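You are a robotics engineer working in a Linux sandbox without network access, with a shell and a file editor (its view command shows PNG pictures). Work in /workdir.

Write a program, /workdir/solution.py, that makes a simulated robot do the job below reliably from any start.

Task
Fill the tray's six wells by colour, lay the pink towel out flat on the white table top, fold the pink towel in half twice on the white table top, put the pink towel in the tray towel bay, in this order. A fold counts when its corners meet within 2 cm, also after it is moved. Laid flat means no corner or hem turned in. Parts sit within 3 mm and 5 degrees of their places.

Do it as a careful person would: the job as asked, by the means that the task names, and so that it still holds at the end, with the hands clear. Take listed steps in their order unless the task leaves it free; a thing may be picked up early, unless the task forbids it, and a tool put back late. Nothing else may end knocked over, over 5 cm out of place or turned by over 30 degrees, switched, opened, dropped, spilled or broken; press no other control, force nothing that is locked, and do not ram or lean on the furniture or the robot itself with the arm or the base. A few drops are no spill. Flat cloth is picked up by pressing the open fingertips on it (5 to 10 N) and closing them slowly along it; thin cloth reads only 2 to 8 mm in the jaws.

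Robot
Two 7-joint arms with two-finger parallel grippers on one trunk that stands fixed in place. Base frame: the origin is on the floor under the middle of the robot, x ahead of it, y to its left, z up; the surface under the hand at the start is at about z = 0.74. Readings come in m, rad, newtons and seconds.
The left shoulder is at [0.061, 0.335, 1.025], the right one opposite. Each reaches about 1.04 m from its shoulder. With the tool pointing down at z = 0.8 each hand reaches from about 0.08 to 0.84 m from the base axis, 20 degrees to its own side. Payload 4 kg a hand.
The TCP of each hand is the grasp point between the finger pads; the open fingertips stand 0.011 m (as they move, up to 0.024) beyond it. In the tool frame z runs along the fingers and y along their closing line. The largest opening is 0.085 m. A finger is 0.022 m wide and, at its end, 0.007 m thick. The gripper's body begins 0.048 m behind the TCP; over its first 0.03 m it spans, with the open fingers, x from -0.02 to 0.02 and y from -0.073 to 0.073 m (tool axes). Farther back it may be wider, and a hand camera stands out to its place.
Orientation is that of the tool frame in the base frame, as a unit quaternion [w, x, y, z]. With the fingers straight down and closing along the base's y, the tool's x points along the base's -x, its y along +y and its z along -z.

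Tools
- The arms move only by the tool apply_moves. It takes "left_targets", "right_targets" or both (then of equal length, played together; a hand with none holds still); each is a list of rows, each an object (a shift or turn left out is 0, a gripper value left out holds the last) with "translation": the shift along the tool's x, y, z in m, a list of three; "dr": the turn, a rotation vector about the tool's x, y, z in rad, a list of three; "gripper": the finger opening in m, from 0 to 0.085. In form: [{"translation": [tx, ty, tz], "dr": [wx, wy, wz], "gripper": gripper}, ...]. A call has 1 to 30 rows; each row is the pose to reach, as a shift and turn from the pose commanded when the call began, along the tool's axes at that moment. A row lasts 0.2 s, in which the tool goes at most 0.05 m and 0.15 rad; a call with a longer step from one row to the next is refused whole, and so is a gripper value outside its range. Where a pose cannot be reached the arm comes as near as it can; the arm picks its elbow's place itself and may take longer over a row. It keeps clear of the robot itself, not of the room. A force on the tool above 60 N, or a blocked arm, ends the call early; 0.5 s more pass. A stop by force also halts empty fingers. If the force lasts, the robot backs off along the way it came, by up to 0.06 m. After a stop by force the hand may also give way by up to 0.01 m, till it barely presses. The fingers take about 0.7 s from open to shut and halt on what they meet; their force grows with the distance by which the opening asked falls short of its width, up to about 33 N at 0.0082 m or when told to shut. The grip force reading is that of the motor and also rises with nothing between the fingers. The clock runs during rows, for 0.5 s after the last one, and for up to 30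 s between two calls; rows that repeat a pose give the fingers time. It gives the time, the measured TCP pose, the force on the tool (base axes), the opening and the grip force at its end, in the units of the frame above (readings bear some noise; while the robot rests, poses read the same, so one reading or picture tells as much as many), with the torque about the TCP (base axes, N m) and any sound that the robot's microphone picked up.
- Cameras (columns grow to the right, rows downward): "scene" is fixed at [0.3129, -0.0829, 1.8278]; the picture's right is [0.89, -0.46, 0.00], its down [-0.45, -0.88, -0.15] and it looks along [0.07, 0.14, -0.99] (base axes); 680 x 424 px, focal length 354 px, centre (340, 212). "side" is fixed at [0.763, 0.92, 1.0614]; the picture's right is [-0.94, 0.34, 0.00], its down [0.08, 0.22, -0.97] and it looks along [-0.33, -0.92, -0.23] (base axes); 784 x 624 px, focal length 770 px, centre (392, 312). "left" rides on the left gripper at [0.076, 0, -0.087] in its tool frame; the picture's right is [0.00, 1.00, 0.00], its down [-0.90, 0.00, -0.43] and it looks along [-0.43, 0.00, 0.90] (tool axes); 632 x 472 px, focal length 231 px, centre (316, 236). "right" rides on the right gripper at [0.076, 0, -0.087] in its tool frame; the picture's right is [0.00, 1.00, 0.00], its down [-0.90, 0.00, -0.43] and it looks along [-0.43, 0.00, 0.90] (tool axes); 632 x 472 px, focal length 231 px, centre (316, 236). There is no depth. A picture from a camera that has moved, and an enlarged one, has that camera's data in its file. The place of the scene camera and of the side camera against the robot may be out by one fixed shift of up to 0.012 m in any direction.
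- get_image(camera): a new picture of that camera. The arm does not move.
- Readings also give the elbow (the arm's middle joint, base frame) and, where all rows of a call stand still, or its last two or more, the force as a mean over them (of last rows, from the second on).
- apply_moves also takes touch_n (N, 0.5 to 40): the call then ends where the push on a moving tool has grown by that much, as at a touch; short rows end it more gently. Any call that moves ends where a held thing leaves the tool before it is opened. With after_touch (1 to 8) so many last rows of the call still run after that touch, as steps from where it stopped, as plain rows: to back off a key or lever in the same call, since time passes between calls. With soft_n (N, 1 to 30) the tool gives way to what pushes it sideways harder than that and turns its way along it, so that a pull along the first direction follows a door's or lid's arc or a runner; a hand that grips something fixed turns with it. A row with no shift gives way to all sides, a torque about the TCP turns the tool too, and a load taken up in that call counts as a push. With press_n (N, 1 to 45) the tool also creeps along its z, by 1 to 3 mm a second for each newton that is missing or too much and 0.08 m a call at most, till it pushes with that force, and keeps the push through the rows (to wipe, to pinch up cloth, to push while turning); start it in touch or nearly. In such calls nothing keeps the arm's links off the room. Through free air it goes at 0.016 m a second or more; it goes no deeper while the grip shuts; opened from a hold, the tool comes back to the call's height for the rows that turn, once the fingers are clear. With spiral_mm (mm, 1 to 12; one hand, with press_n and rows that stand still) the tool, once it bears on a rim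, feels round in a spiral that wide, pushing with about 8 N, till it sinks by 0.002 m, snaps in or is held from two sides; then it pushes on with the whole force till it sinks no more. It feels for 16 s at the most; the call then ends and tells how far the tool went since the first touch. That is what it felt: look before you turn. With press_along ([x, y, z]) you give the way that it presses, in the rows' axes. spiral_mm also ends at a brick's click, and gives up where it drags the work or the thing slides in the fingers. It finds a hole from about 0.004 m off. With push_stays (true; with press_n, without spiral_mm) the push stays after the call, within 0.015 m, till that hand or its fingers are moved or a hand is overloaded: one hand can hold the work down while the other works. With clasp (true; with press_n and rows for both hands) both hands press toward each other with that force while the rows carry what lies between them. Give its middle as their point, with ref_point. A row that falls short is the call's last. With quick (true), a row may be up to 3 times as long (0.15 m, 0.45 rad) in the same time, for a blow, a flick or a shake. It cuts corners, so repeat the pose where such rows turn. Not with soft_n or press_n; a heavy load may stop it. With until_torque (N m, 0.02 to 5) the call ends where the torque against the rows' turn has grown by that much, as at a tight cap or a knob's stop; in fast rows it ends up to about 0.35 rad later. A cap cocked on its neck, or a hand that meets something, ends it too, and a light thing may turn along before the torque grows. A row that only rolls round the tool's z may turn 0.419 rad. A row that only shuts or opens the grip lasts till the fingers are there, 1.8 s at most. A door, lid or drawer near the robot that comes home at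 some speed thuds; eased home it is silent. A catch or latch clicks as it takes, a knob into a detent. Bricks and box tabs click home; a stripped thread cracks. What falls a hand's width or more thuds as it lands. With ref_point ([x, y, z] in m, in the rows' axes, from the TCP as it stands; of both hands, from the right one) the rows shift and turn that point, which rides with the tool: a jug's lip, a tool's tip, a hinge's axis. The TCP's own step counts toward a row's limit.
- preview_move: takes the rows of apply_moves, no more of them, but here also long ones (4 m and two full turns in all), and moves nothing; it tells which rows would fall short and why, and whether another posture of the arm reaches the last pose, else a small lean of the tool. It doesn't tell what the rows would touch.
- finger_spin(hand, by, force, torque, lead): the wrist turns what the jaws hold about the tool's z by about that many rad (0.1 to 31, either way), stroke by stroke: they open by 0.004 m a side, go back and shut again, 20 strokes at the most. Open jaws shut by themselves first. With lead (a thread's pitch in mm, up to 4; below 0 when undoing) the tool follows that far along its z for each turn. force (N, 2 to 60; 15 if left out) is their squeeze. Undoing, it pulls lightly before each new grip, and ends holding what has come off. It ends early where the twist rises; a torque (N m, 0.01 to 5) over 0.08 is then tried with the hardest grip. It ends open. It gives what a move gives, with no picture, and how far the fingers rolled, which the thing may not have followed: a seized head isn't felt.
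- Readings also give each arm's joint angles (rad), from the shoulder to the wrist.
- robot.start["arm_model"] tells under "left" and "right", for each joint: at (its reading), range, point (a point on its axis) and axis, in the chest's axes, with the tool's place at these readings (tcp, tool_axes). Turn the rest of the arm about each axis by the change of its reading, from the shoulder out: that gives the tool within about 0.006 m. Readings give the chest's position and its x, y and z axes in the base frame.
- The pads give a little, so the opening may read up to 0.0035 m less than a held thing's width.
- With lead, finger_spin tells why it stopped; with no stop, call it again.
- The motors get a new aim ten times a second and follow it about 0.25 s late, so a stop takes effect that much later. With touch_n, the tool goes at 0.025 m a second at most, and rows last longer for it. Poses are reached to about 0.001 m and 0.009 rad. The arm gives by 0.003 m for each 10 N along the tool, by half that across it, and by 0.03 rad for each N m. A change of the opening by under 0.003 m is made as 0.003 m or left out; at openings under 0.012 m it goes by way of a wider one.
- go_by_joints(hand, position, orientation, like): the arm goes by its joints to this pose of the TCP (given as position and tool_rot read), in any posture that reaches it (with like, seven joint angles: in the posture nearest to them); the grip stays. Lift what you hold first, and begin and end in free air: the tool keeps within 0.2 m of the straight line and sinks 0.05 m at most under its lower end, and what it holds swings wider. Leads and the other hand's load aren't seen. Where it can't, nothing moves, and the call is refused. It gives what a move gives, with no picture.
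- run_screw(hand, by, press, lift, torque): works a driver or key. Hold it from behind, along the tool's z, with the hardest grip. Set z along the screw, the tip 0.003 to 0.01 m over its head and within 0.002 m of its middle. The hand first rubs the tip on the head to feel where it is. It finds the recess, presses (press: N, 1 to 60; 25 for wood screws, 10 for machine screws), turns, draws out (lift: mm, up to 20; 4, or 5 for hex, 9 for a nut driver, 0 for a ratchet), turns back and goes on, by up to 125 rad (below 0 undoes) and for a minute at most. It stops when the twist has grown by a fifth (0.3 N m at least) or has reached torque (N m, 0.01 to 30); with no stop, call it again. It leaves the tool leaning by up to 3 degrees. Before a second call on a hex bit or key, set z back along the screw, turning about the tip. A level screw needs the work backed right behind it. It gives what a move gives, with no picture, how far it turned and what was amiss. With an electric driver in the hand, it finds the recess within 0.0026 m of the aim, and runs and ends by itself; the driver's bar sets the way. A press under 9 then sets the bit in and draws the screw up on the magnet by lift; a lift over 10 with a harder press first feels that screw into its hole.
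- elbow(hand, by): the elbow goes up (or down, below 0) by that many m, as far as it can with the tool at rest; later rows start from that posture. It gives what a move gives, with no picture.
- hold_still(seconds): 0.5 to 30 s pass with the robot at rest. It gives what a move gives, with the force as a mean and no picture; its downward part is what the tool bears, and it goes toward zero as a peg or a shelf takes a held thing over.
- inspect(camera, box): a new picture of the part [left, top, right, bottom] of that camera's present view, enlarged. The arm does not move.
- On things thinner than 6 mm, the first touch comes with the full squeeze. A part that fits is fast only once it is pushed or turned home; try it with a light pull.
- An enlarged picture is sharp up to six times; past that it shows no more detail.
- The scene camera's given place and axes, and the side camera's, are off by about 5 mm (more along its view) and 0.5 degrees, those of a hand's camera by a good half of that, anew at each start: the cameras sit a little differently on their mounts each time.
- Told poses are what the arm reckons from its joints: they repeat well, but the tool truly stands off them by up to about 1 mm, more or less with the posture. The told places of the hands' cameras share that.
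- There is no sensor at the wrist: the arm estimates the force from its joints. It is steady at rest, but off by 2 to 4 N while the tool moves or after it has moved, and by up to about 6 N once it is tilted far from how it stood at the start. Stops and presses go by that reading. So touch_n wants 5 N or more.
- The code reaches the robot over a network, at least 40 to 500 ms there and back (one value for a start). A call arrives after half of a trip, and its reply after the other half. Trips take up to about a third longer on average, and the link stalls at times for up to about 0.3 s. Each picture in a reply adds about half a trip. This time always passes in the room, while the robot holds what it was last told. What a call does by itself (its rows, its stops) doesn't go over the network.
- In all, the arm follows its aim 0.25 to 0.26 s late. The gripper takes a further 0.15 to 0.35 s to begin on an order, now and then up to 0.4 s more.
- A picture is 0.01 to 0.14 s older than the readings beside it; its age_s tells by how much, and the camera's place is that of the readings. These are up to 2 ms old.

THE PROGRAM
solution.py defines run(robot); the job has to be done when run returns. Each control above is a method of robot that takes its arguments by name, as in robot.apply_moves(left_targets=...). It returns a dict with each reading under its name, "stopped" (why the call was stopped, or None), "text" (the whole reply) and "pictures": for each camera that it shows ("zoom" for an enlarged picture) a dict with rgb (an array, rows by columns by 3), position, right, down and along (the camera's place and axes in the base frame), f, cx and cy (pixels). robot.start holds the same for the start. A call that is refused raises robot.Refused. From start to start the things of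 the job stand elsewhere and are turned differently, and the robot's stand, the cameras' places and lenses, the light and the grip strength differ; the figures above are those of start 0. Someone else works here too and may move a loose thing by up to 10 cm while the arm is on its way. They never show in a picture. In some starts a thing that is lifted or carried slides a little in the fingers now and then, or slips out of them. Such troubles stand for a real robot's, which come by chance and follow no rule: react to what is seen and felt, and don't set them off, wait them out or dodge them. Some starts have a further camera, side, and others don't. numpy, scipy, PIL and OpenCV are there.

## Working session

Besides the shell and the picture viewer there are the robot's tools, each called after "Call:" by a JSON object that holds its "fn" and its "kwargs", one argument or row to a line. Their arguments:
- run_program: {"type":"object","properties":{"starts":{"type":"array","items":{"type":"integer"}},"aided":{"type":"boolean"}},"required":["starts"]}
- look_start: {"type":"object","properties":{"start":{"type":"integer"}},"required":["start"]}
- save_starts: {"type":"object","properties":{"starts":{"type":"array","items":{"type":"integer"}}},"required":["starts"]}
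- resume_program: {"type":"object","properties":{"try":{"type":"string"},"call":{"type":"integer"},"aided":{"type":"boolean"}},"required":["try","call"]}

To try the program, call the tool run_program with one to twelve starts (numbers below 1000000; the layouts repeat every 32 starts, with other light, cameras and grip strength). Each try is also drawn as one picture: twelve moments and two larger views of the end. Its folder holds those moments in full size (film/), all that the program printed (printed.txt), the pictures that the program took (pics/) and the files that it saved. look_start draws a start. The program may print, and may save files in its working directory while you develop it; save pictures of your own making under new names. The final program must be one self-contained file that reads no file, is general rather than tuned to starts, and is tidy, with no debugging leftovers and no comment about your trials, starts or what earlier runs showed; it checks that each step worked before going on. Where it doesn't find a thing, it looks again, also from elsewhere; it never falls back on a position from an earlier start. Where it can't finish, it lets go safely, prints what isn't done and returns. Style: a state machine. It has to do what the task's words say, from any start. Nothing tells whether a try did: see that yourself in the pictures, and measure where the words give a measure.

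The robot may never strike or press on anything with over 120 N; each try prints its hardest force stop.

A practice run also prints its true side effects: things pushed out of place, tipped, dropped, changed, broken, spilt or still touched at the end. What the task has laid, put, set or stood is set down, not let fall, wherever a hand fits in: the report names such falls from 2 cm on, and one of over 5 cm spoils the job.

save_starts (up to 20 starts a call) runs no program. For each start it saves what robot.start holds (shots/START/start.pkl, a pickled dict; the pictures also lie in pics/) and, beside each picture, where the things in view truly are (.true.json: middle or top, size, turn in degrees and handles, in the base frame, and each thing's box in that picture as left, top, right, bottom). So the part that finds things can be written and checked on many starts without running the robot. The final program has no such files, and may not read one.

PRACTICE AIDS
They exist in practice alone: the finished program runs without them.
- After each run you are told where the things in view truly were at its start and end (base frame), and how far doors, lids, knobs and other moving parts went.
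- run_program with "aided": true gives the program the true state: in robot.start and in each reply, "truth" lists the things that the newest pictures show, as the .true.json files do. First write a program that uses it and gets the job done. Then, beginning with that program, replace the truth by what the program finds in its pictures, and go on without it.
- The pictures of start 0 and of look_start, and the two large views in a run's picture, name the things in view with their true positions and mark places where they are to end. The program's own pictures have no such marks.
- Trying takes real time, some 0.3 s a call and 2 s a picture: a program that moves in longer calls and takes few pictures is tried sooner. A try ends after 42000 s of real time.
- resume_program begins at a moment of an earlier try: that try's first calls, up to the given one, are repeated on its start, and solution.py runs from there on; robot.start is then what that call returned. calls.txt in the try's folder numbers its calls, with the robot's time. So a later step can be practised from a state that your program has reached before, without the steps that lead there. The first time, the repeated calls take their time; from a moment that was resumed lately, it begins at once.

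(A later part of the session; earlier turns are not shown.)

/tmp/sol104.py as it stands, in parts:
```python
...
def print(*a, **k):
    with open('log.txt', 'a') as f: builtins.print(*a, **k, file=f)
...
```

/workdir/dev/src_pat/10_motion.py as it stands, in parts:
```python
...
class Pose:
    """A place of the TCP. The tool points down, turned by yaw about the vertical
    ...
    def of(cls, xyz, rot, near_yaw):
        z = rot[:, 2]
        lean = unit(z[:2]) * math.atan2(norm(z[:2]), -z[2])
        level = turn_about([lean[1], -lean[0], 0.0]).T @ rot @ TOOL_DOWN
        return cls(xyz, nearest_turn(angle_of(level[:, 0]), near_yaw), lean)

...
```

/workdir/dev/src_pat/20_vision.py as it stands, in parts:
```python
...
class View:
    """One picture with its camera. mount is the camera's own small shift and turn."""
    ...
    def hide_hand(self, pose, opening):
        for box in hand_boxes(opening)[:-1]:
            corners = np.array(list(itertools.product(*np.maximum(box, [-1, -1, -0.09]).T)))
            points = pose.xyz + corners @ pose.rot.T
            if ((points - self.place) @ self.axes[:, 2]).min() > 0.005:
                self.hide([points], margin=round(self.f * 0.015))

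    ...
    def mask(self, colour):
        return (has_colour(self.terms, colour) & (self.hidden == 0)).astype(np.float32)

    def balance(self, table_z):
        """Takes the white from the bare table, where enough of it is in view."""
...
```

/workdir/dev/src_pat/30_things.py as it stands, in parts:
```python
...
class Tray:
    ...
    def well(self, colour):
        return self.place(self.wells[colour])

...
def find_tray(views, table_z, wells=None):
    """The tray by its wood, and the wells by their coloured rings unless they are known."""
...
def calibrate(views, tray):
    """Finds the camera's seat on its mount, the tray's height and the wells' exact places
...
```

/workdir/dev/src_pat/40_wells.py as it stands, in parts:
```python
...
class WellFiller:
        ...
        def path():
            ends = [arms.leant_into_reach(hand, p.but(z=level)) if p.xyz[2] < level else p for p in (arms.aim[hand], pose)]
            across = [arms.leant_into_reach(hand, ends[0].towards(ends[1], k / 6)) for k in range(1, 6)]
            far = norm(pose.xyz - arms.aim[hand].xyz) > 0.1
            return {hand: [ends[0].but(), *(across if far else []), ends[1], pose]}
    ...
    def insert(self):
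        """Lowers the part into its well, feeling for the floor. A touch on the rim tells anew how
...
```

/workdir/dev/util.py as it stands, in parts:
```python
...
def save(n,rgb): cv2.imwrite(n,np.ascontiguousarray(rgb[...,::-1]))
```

View /tmp/p162.png

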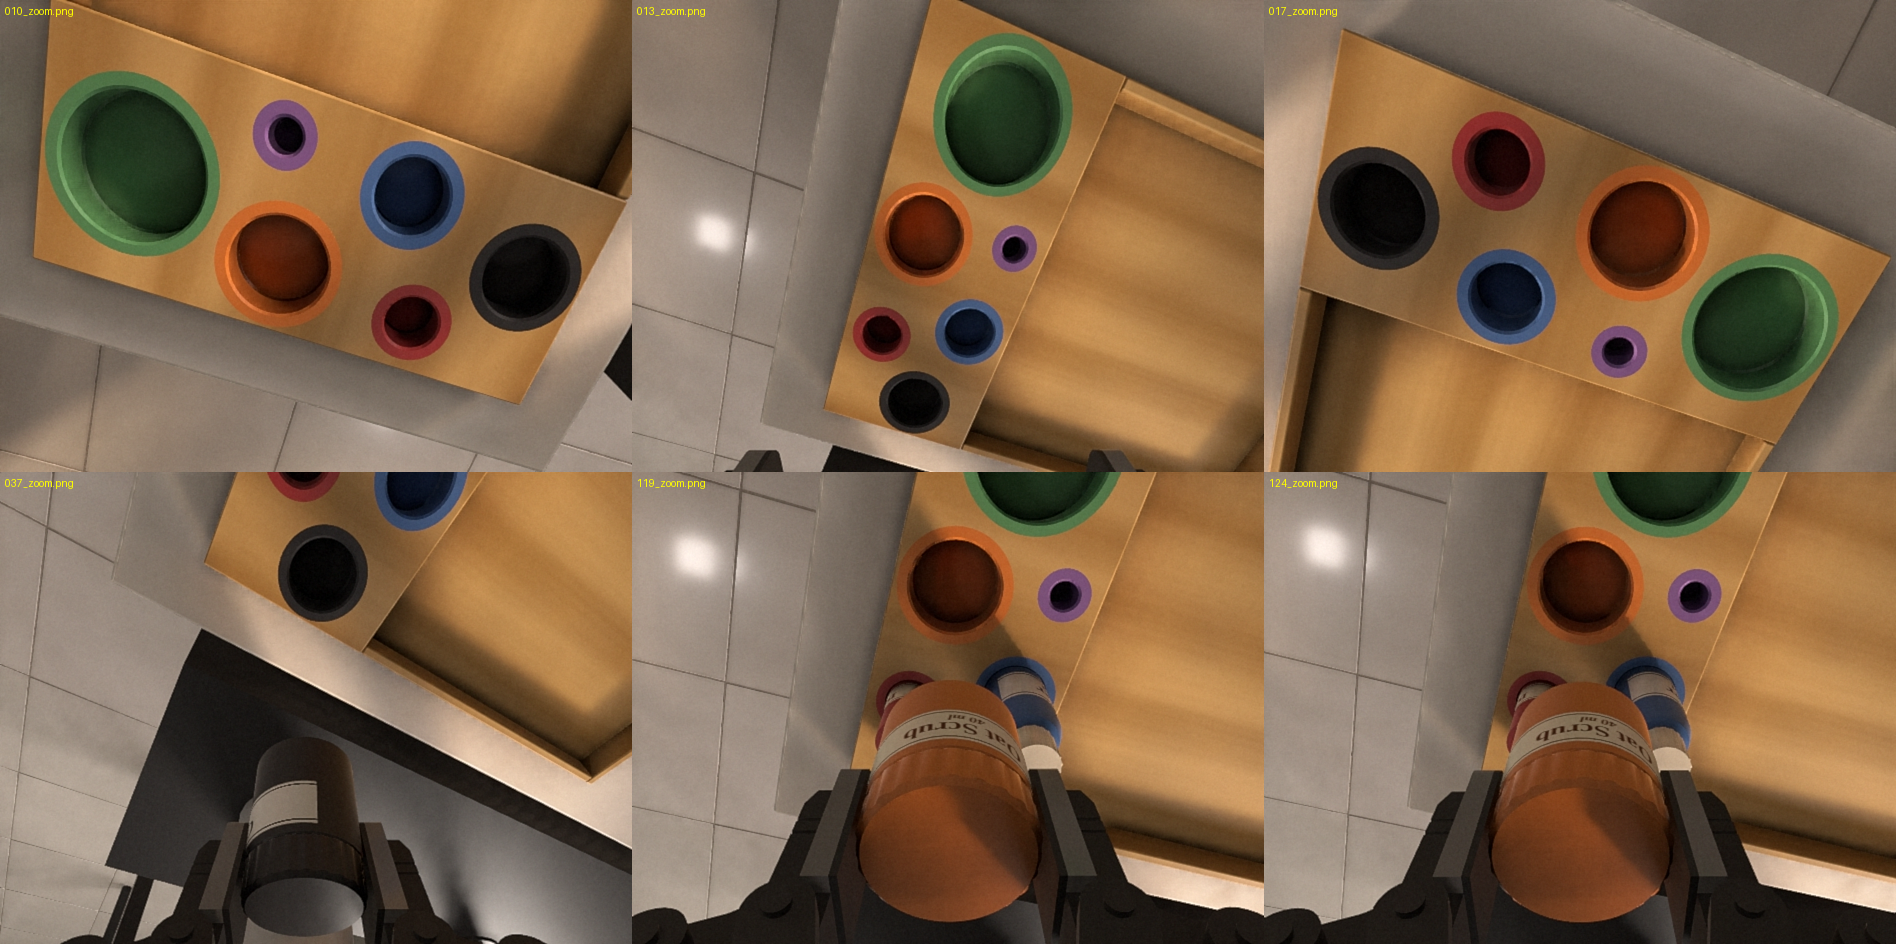

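```bash
cd /workdir && sed -n 1,26p dev/src/20_vision.py; sed -n 116,235p dev/src/20_vision.py; cat > dev/c1.py <<'EOF'
import sys,glob,re,json,importlib,numpy as np
sys.path.insert(0,'/workdir/dev')
from PIL import Image
np.set_printoptions(precision=1,suppress=True,linewidth=220)
def pics(run):
    fs=sorted(glob.glob(f'/workdir/runs/{run}/pics/*.png'),key=lambda f:int(re.findall(r'/(\d+)_[a-z]+\.png',f)[0]))
    return [f for f in fs if '/000_' not in f]
def load(f):
    j=json.load(open(f[:-4]+'.json')); j['rgb']=np.array(Image.open(f).convert('RGB')); return j
def pose_of(S,j):
    A=np.array([j['right'],j['down'],j['along']]).T; C=np.array([[0,1,0],[-.9026,0,-.4305],[-.4305,0,.9026]]).T
    R=A@C.T; return S.Pose.of(np.array(j['position'])-R@S.CAMERA_AT,R,0.0)
def views(S,files,white=None,mount=np.zeros(6),opening=.085):
    out=[]
    for f in files:
        j=load(f); v=S.View(j,white,mount)
        if 'zoom' not in f: pose=pose_of(S,j)
        v.hide_hand(pose,opening)
        if 'zoom' not in f: v.balance(.74); white=v.white
        v.zoom='zoom' in f; v.pose=pose; v.file=f; out.append(v)
    return out
def first(S,run):
    fs=pics(run); z=[i for i,f in enumerate(fs) if 'zoom' in f]
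    vs=views(S,fs[:z[2]+1]); return vs[:z[0]-1],[v for v in vs if v.zoom]
if __name__=='__main__':
    S=importlib.import_module(sys.argv[1])
    for run in sys.argv[2:]:
        look,close=first(S,run)
        t=S.find_tray(look,.74)
        try: m,t2,mis=S.calibrate(close,t)
        except Exception as e: print(run,'FAIL',e); continue
        print(run,'mount',m*1e3,'misfit %.2f'%(mis*1e3),'z %.1f'%(t2.top[2]*1e3),{c[:3]:((t2.well(c)[:2]*1e3-np.array(w)-[340,269]+25)%50-25) for c,w in zip(('green','orange','blue','black','red','purple'),([74,105],[12,124],[-30,82],[-85,98],[-48,130],[22,76]))})
        if len(sys.argv)==3:
            Image.fromarray(np.hstack([np.where(v.mask('orange')[...,None]>0,[0,255,255],v.rgb).astype(np.uint8) for v in close])).save('/tmp/m.png')
EOF
python3 dev/c1.py solution_pat 117_start161 117_start160 | sed 's/array//g'; python3 dev/c1.py solution_pat 117_start162 | sed 's/array//g'
```

```text
# ------------------------------------------------------------------ the cameras

# Hue (degrees) and saturation of the log colour ratios, after white balance: the range
# of the hue, then the least saturation where a gloss pales it, the usual least and the most.
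COLOURS = {"green": (135, 205, 0.12, 0.22, 9.0), "orange": (44, 68, 0.30, 0.74, 9.0),
           "red": (4, 42, 0.30, 0.66, 9.0), "blue": (215, 264, 0.12, 0.30, 9.0),
           "purple": (266, 325, 0.12, 0.21, 9.0), "wood": (60, 88, 0.30, 0.36, 0.88),
           "pink": (-14, 38, 0.14, 0.19, 0.72)}


def colour_terms(rgb, white):
    """Hue, saturation and log brightness of pixels, against the table's white."""
    r, g, b = np.moveaxis(np.log((rgb + 2.0) / (white + 2.0)), -1, 0)
    across, along = r - g, 1.155 * ((r + g) / 2 - b)
    return (np.degrees(np.arctan2(along, across)) + 30) % 360 - 30, np.hypot(across, along), (r + g + b) / 3


def has_colour(terms, colour, pale=False):
    hue, saturation, brightness = terms
    if colour == "black":
        return (brightness < (-0.7 if pale else -0.9)) & (saturation < (0.42 if pale else 0.36))
    hue_from, hue_to, palest, least, most = COLOURS[colour]
    return (hue > hue_from) & (hue < hue_to) & (saturation > (palest if pale else least)) & (saturation < most)


    def edges(self, colour, pixels, normals, reach):
        """Looks along the outward normals for the edge at which the colour ends. Returns how
        far from the pixels that is, whether an edge was found, and whether one could be."""
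        half = max(2, round(self.f / 200))
        steps = np.arange(-reach - half - 1, reach + half + 2)
        line = pixels[:, None] + steps[:, None] * normals[:, None]
        aside = left_of(normals)[:, None] * half / 4
        rgb = sum(self.sample(self.rgb, line + k * aside) for k in range(-2, 3)) / 5
        seen = self.sees(line)
        coloured = np.cumsum(has_colour(colour_terms(rgb, self.white), colour, pale=True), 1)
        slope = norm(np.gradient(rgb, axis=1))
        at = np.arange(half + 1, len(steps) - half - 1)
        inside = (coloured[:, at - 1] - coloured[:, at - half - 1]) / half
        outside = (coloured[:, at + half + 1] - coloured[:, at + 1]) / half
        peak = (slope[:, at] >= slope[:, at - 1]) & (slope[:, at] > slope[:, at + 1]) & seen[:, at]
        quality = peak * slope[:, at] / (slope[:, at] + 4) * inside * (1 - 0.6 * outside)
        best = (quality * np.exp(-(steps[at] / reach) ** 2)).argmax(1)
        rows = np.arange(len(pixels))
        before, top, after = (slope[rows, at[best] + k] for k in (-1, 0, 1))
        offset = steps[at[best]] + 0.5 * (after - before) / np.maximum(2 * top - before - after, 1e-6)
        return offset, quality[rows, best] > 0.17, seen[:, len(steps) // 2]


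class Eyes:
    """Takes pictures with the hand cameras and the scene camera."""

    def __init__(self, robot, arms):
        self.robot, self.arms = robot, arms
        self.table_z = TABLE_Z
        self.mount = {h: np.zeros(6) for h in (*HANDS, "scene")}
        self.whole = {}

    def _view(self, camera, picture):
        view = View(picture, self.whole[camera].white if camera in self.whole else None, self.mount[camera])
        if camera in HANDS:
            view.hide_hand(self.arms.pose(camera), self.arms.width(camera))
        return view

    def look(self, camera):
        view = self._view(camera, self.robot.get_image(camera=camera)["pictures"][camera])
        view.balance(self.table_z)
        self.whole[camera] = view
        return view

    def facing(self, xy, distance, leans=((0.0, 0.0),)):
        """Poses of the left hand that have a place in the middle of what its camera sees past the
        fingers, one for each lean, and leant further all alike if the arm's reach calls for it."""
        outward = unit(xy - self.arms.shoulder["left"][:2])
        yaw = nearest_turn(math.pi, self.arms.middle_yaw("left", xy))
        for extra in sorted(np.arange(-0.4, 0.9, 0.04), key=abs):
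            poses = [Pose(at_height(xy, self.table_z), yaw, lean + extra * outward) for lean in leans]
            poses = [pose.but(by=-pose.rot @ (CAMERA_AT + [-0.09 * distance, 0.0, distance])) for pose in poses]
            if all(self.arms.reaches("left", pose) for pose in poses):
                return poses
        raise Setback("the left hand cannot look there")

    def close_up(self, whole, camera, points, margin=12):
        """An enlarged picture of the points, from where the whole view was taken."""
        pixels = whole.project(np.asarray(points).reshape(-1, 3))
        size = np.array([whole.width, whole.height])
        span = size * np.clip(((np.ptp(pixels, axis=0) + 2 * margin) / size).max(), 1 / 5, 1)
        corner = np.clip((pixels.min(0) + pixels.max(0) - span) / 2, 0, size - span)
        box = [int(v) for v in (*corner, *(corner + span))]
        return self._view(camera, self.robot.inspect(camera=camera, box=box)["pictures"]["zoom"])


def resample(outline, count):
    """Evenly spaced places on a closed polygon: the edge each lies on and how far along it."""
    lengths = norm(np.roll(outline, -1, 0) - outline)
    ends = np.cumsum(lengths)
    at = (np.arange(count) + 0.5) / count * ends[-1]
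    edge = np.searchsorted(ends, at)
    return edge, 1 - (ends[edge] - at) / lengths[edge]


def silhouette(view, pieces, covers=(), count=110):
    """Points on the outline of convex pieces, clear of those that only cover them, and the
    outline's normals in the picture."""
    pixels = [view.project(p).astype(np.float32) for p in (*pieces, *covers)]
    hulls = [cv2.convexHull(p, returnPoints=False)[:, 0] for p in pixels]
    points, normals = [], []
    for k, (piece, flat, hull) in enumerate(zip(pieces, pixels, hulls)):
        edge, share = resample(flat[hull], count // len(pieces))
        a, b = hull[edge], np.roll(hull, -1)[edge]
        point = piece[a] + share[:, None] * (piece[b] - piece[a])
        normal = left_of(unit(flat[b] - flat[a]))
        normal *= np.sign(((flat[a] - flat[hull].mean(0)) * normal).sum(1, keepdims=True))
        free = [all(cv2.pointPolygonTest(pixels[j][hulls[j]], tuple(p), True) < -2
                    for j in range(len(pixels)) if j != k) for p in view.project(point).tolist()]
        points.append(point[free])
        normals.append(normal[free])
    return np.vstack(points), np.vstack(normals)


def fit_outline(views, outline, foot, rot, freedoms, reach):
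    """Shifts and turns a rigid thing till its outline lies on the edges of its colours.

    outline(view, foot, rot) lists (colour, points, normals); each of the freedoms is a shift
    and a turn about the foot, as large as the doubt in it; reach is how far off the
    outline may be at first. Returns the new foot and rot and the share that fits."""
    freedoms = np.asarray(freedoms, float)
    per_metre = np.mean([view.f / norm(foot - view.place) for view in views])
    fine = max(0.6, 0.00025 * per_metre)
    amounts = np.zeros(len(freedoms))
    fitting = 0.0
    for scale in (1.0, 1.0, 0.6, 0.35, 0.2, 0.1, 0.0):
        search = max(3, round(scale * reach * per_metre), round(4 * fine))
        twist = amounts @ freedoms
        origin = foot + twist[:3]
        slopes, offsets, visible = [], [], 0
        outlines = [(view, *piece) for view in views for piece in outline(view, origin, turn_about(twist[3:]) @ rot)]
        for view, colour, points, normals in outlines:
            if len(points):
                pixels = view.project(points)
                offset, found, seen = view.edges(colour, pixels, normals, search)
                moved = points + 0.01 * (freedoms[:, None, :3] + np.cross(freedoms[:, None, 3:], points - origin))
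                slopes.append((100 * (view.project(moved) - pixels) * normals).sum(-1).T[found])
                offsets.append(offset[found])
                visible += seen.sum()
        if sum(map(len, offsets)) < 8:
117_start161 mount [ 1.4  0.4  3.7  6.1  0.8 -0.3] misfit 0.09 z 764.0 {'gre': ([-0.4, -1. ]), 'ora': ([-0.6, -1.1]), 'blu': ([-0.4, -1.3]), 'bla': ([-0.5, -1.4]), 'red': ([-0.6, -1.3]), 'pur': ([-0.5, -1.1])}
117_start160 mount [-1.9 -0.3 -0.1  6.6  5.7 -0.8] misfit 0.09 z 764.0 {'gre': ([0.4, 0.1]), 'ora': ([ 0.3, -0.1]), 'blu': ([ 0.4, -0.2]), 'bla': ([ 0.4, -0.4]), 'red': ([ 0.3, -0.3]), 'pur': ([ 0.5, -0. ])}
117_start162 mount [ 1.7  1.3  4.2  8.6 -2.4 -2.6] misfit 0.11 z 764.0 {'gre': ([-0.2, -2.2]), 'ora': ([-0.8, -0.9]), 'blu': ([-1.7, -2. ]), 'bla': ([-3.4, -1.6]), 'red': ([-2.3, -0.7]), 'pur': ([-0.3, -2.1])}
```

View /tmp/m.png

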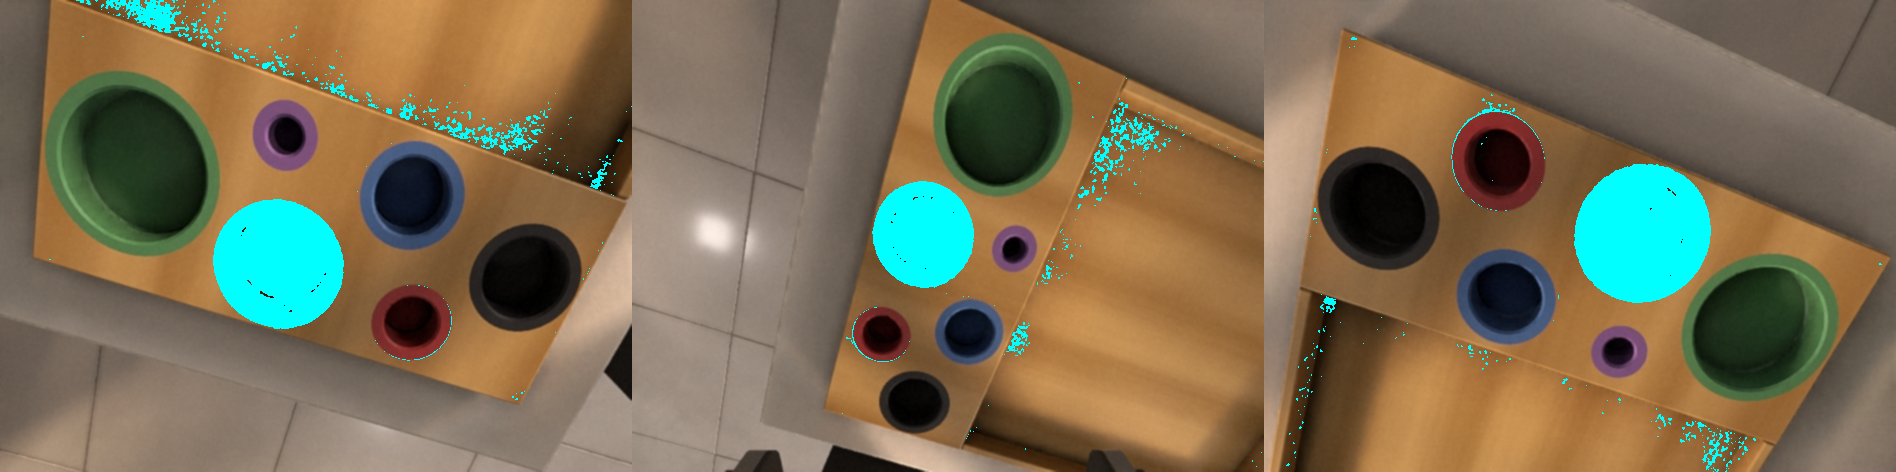

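```bash
cd /workdir; md5sum solution.py dev/solution_pat.py; python3 -m py_compile solution.py && echo compiled; wc -l solution.py; grep -n -i -E "open\(|imwrite|\.save\(|pickle|truth|json|debug|TODO" solution.py | head -20; grep -n -E "^import|^from" solution.py
```

```text
4755f7e5f5299f4d4cfbc1c8893ae711  solution.py
4755f7e5f5299f4d4cfbc1c8893ae711  dev/solution_pat.py
compiled
2715 solution.py
7:import contextlib
8:import copy
9:import functools
10:import itertools
11:import math
12:from dataclasses import dataclass
14:import cv2
15:import numpy as np
16:from scipy.optimize import least_squares
17:from scipy.spatial.transform import Rotation
```

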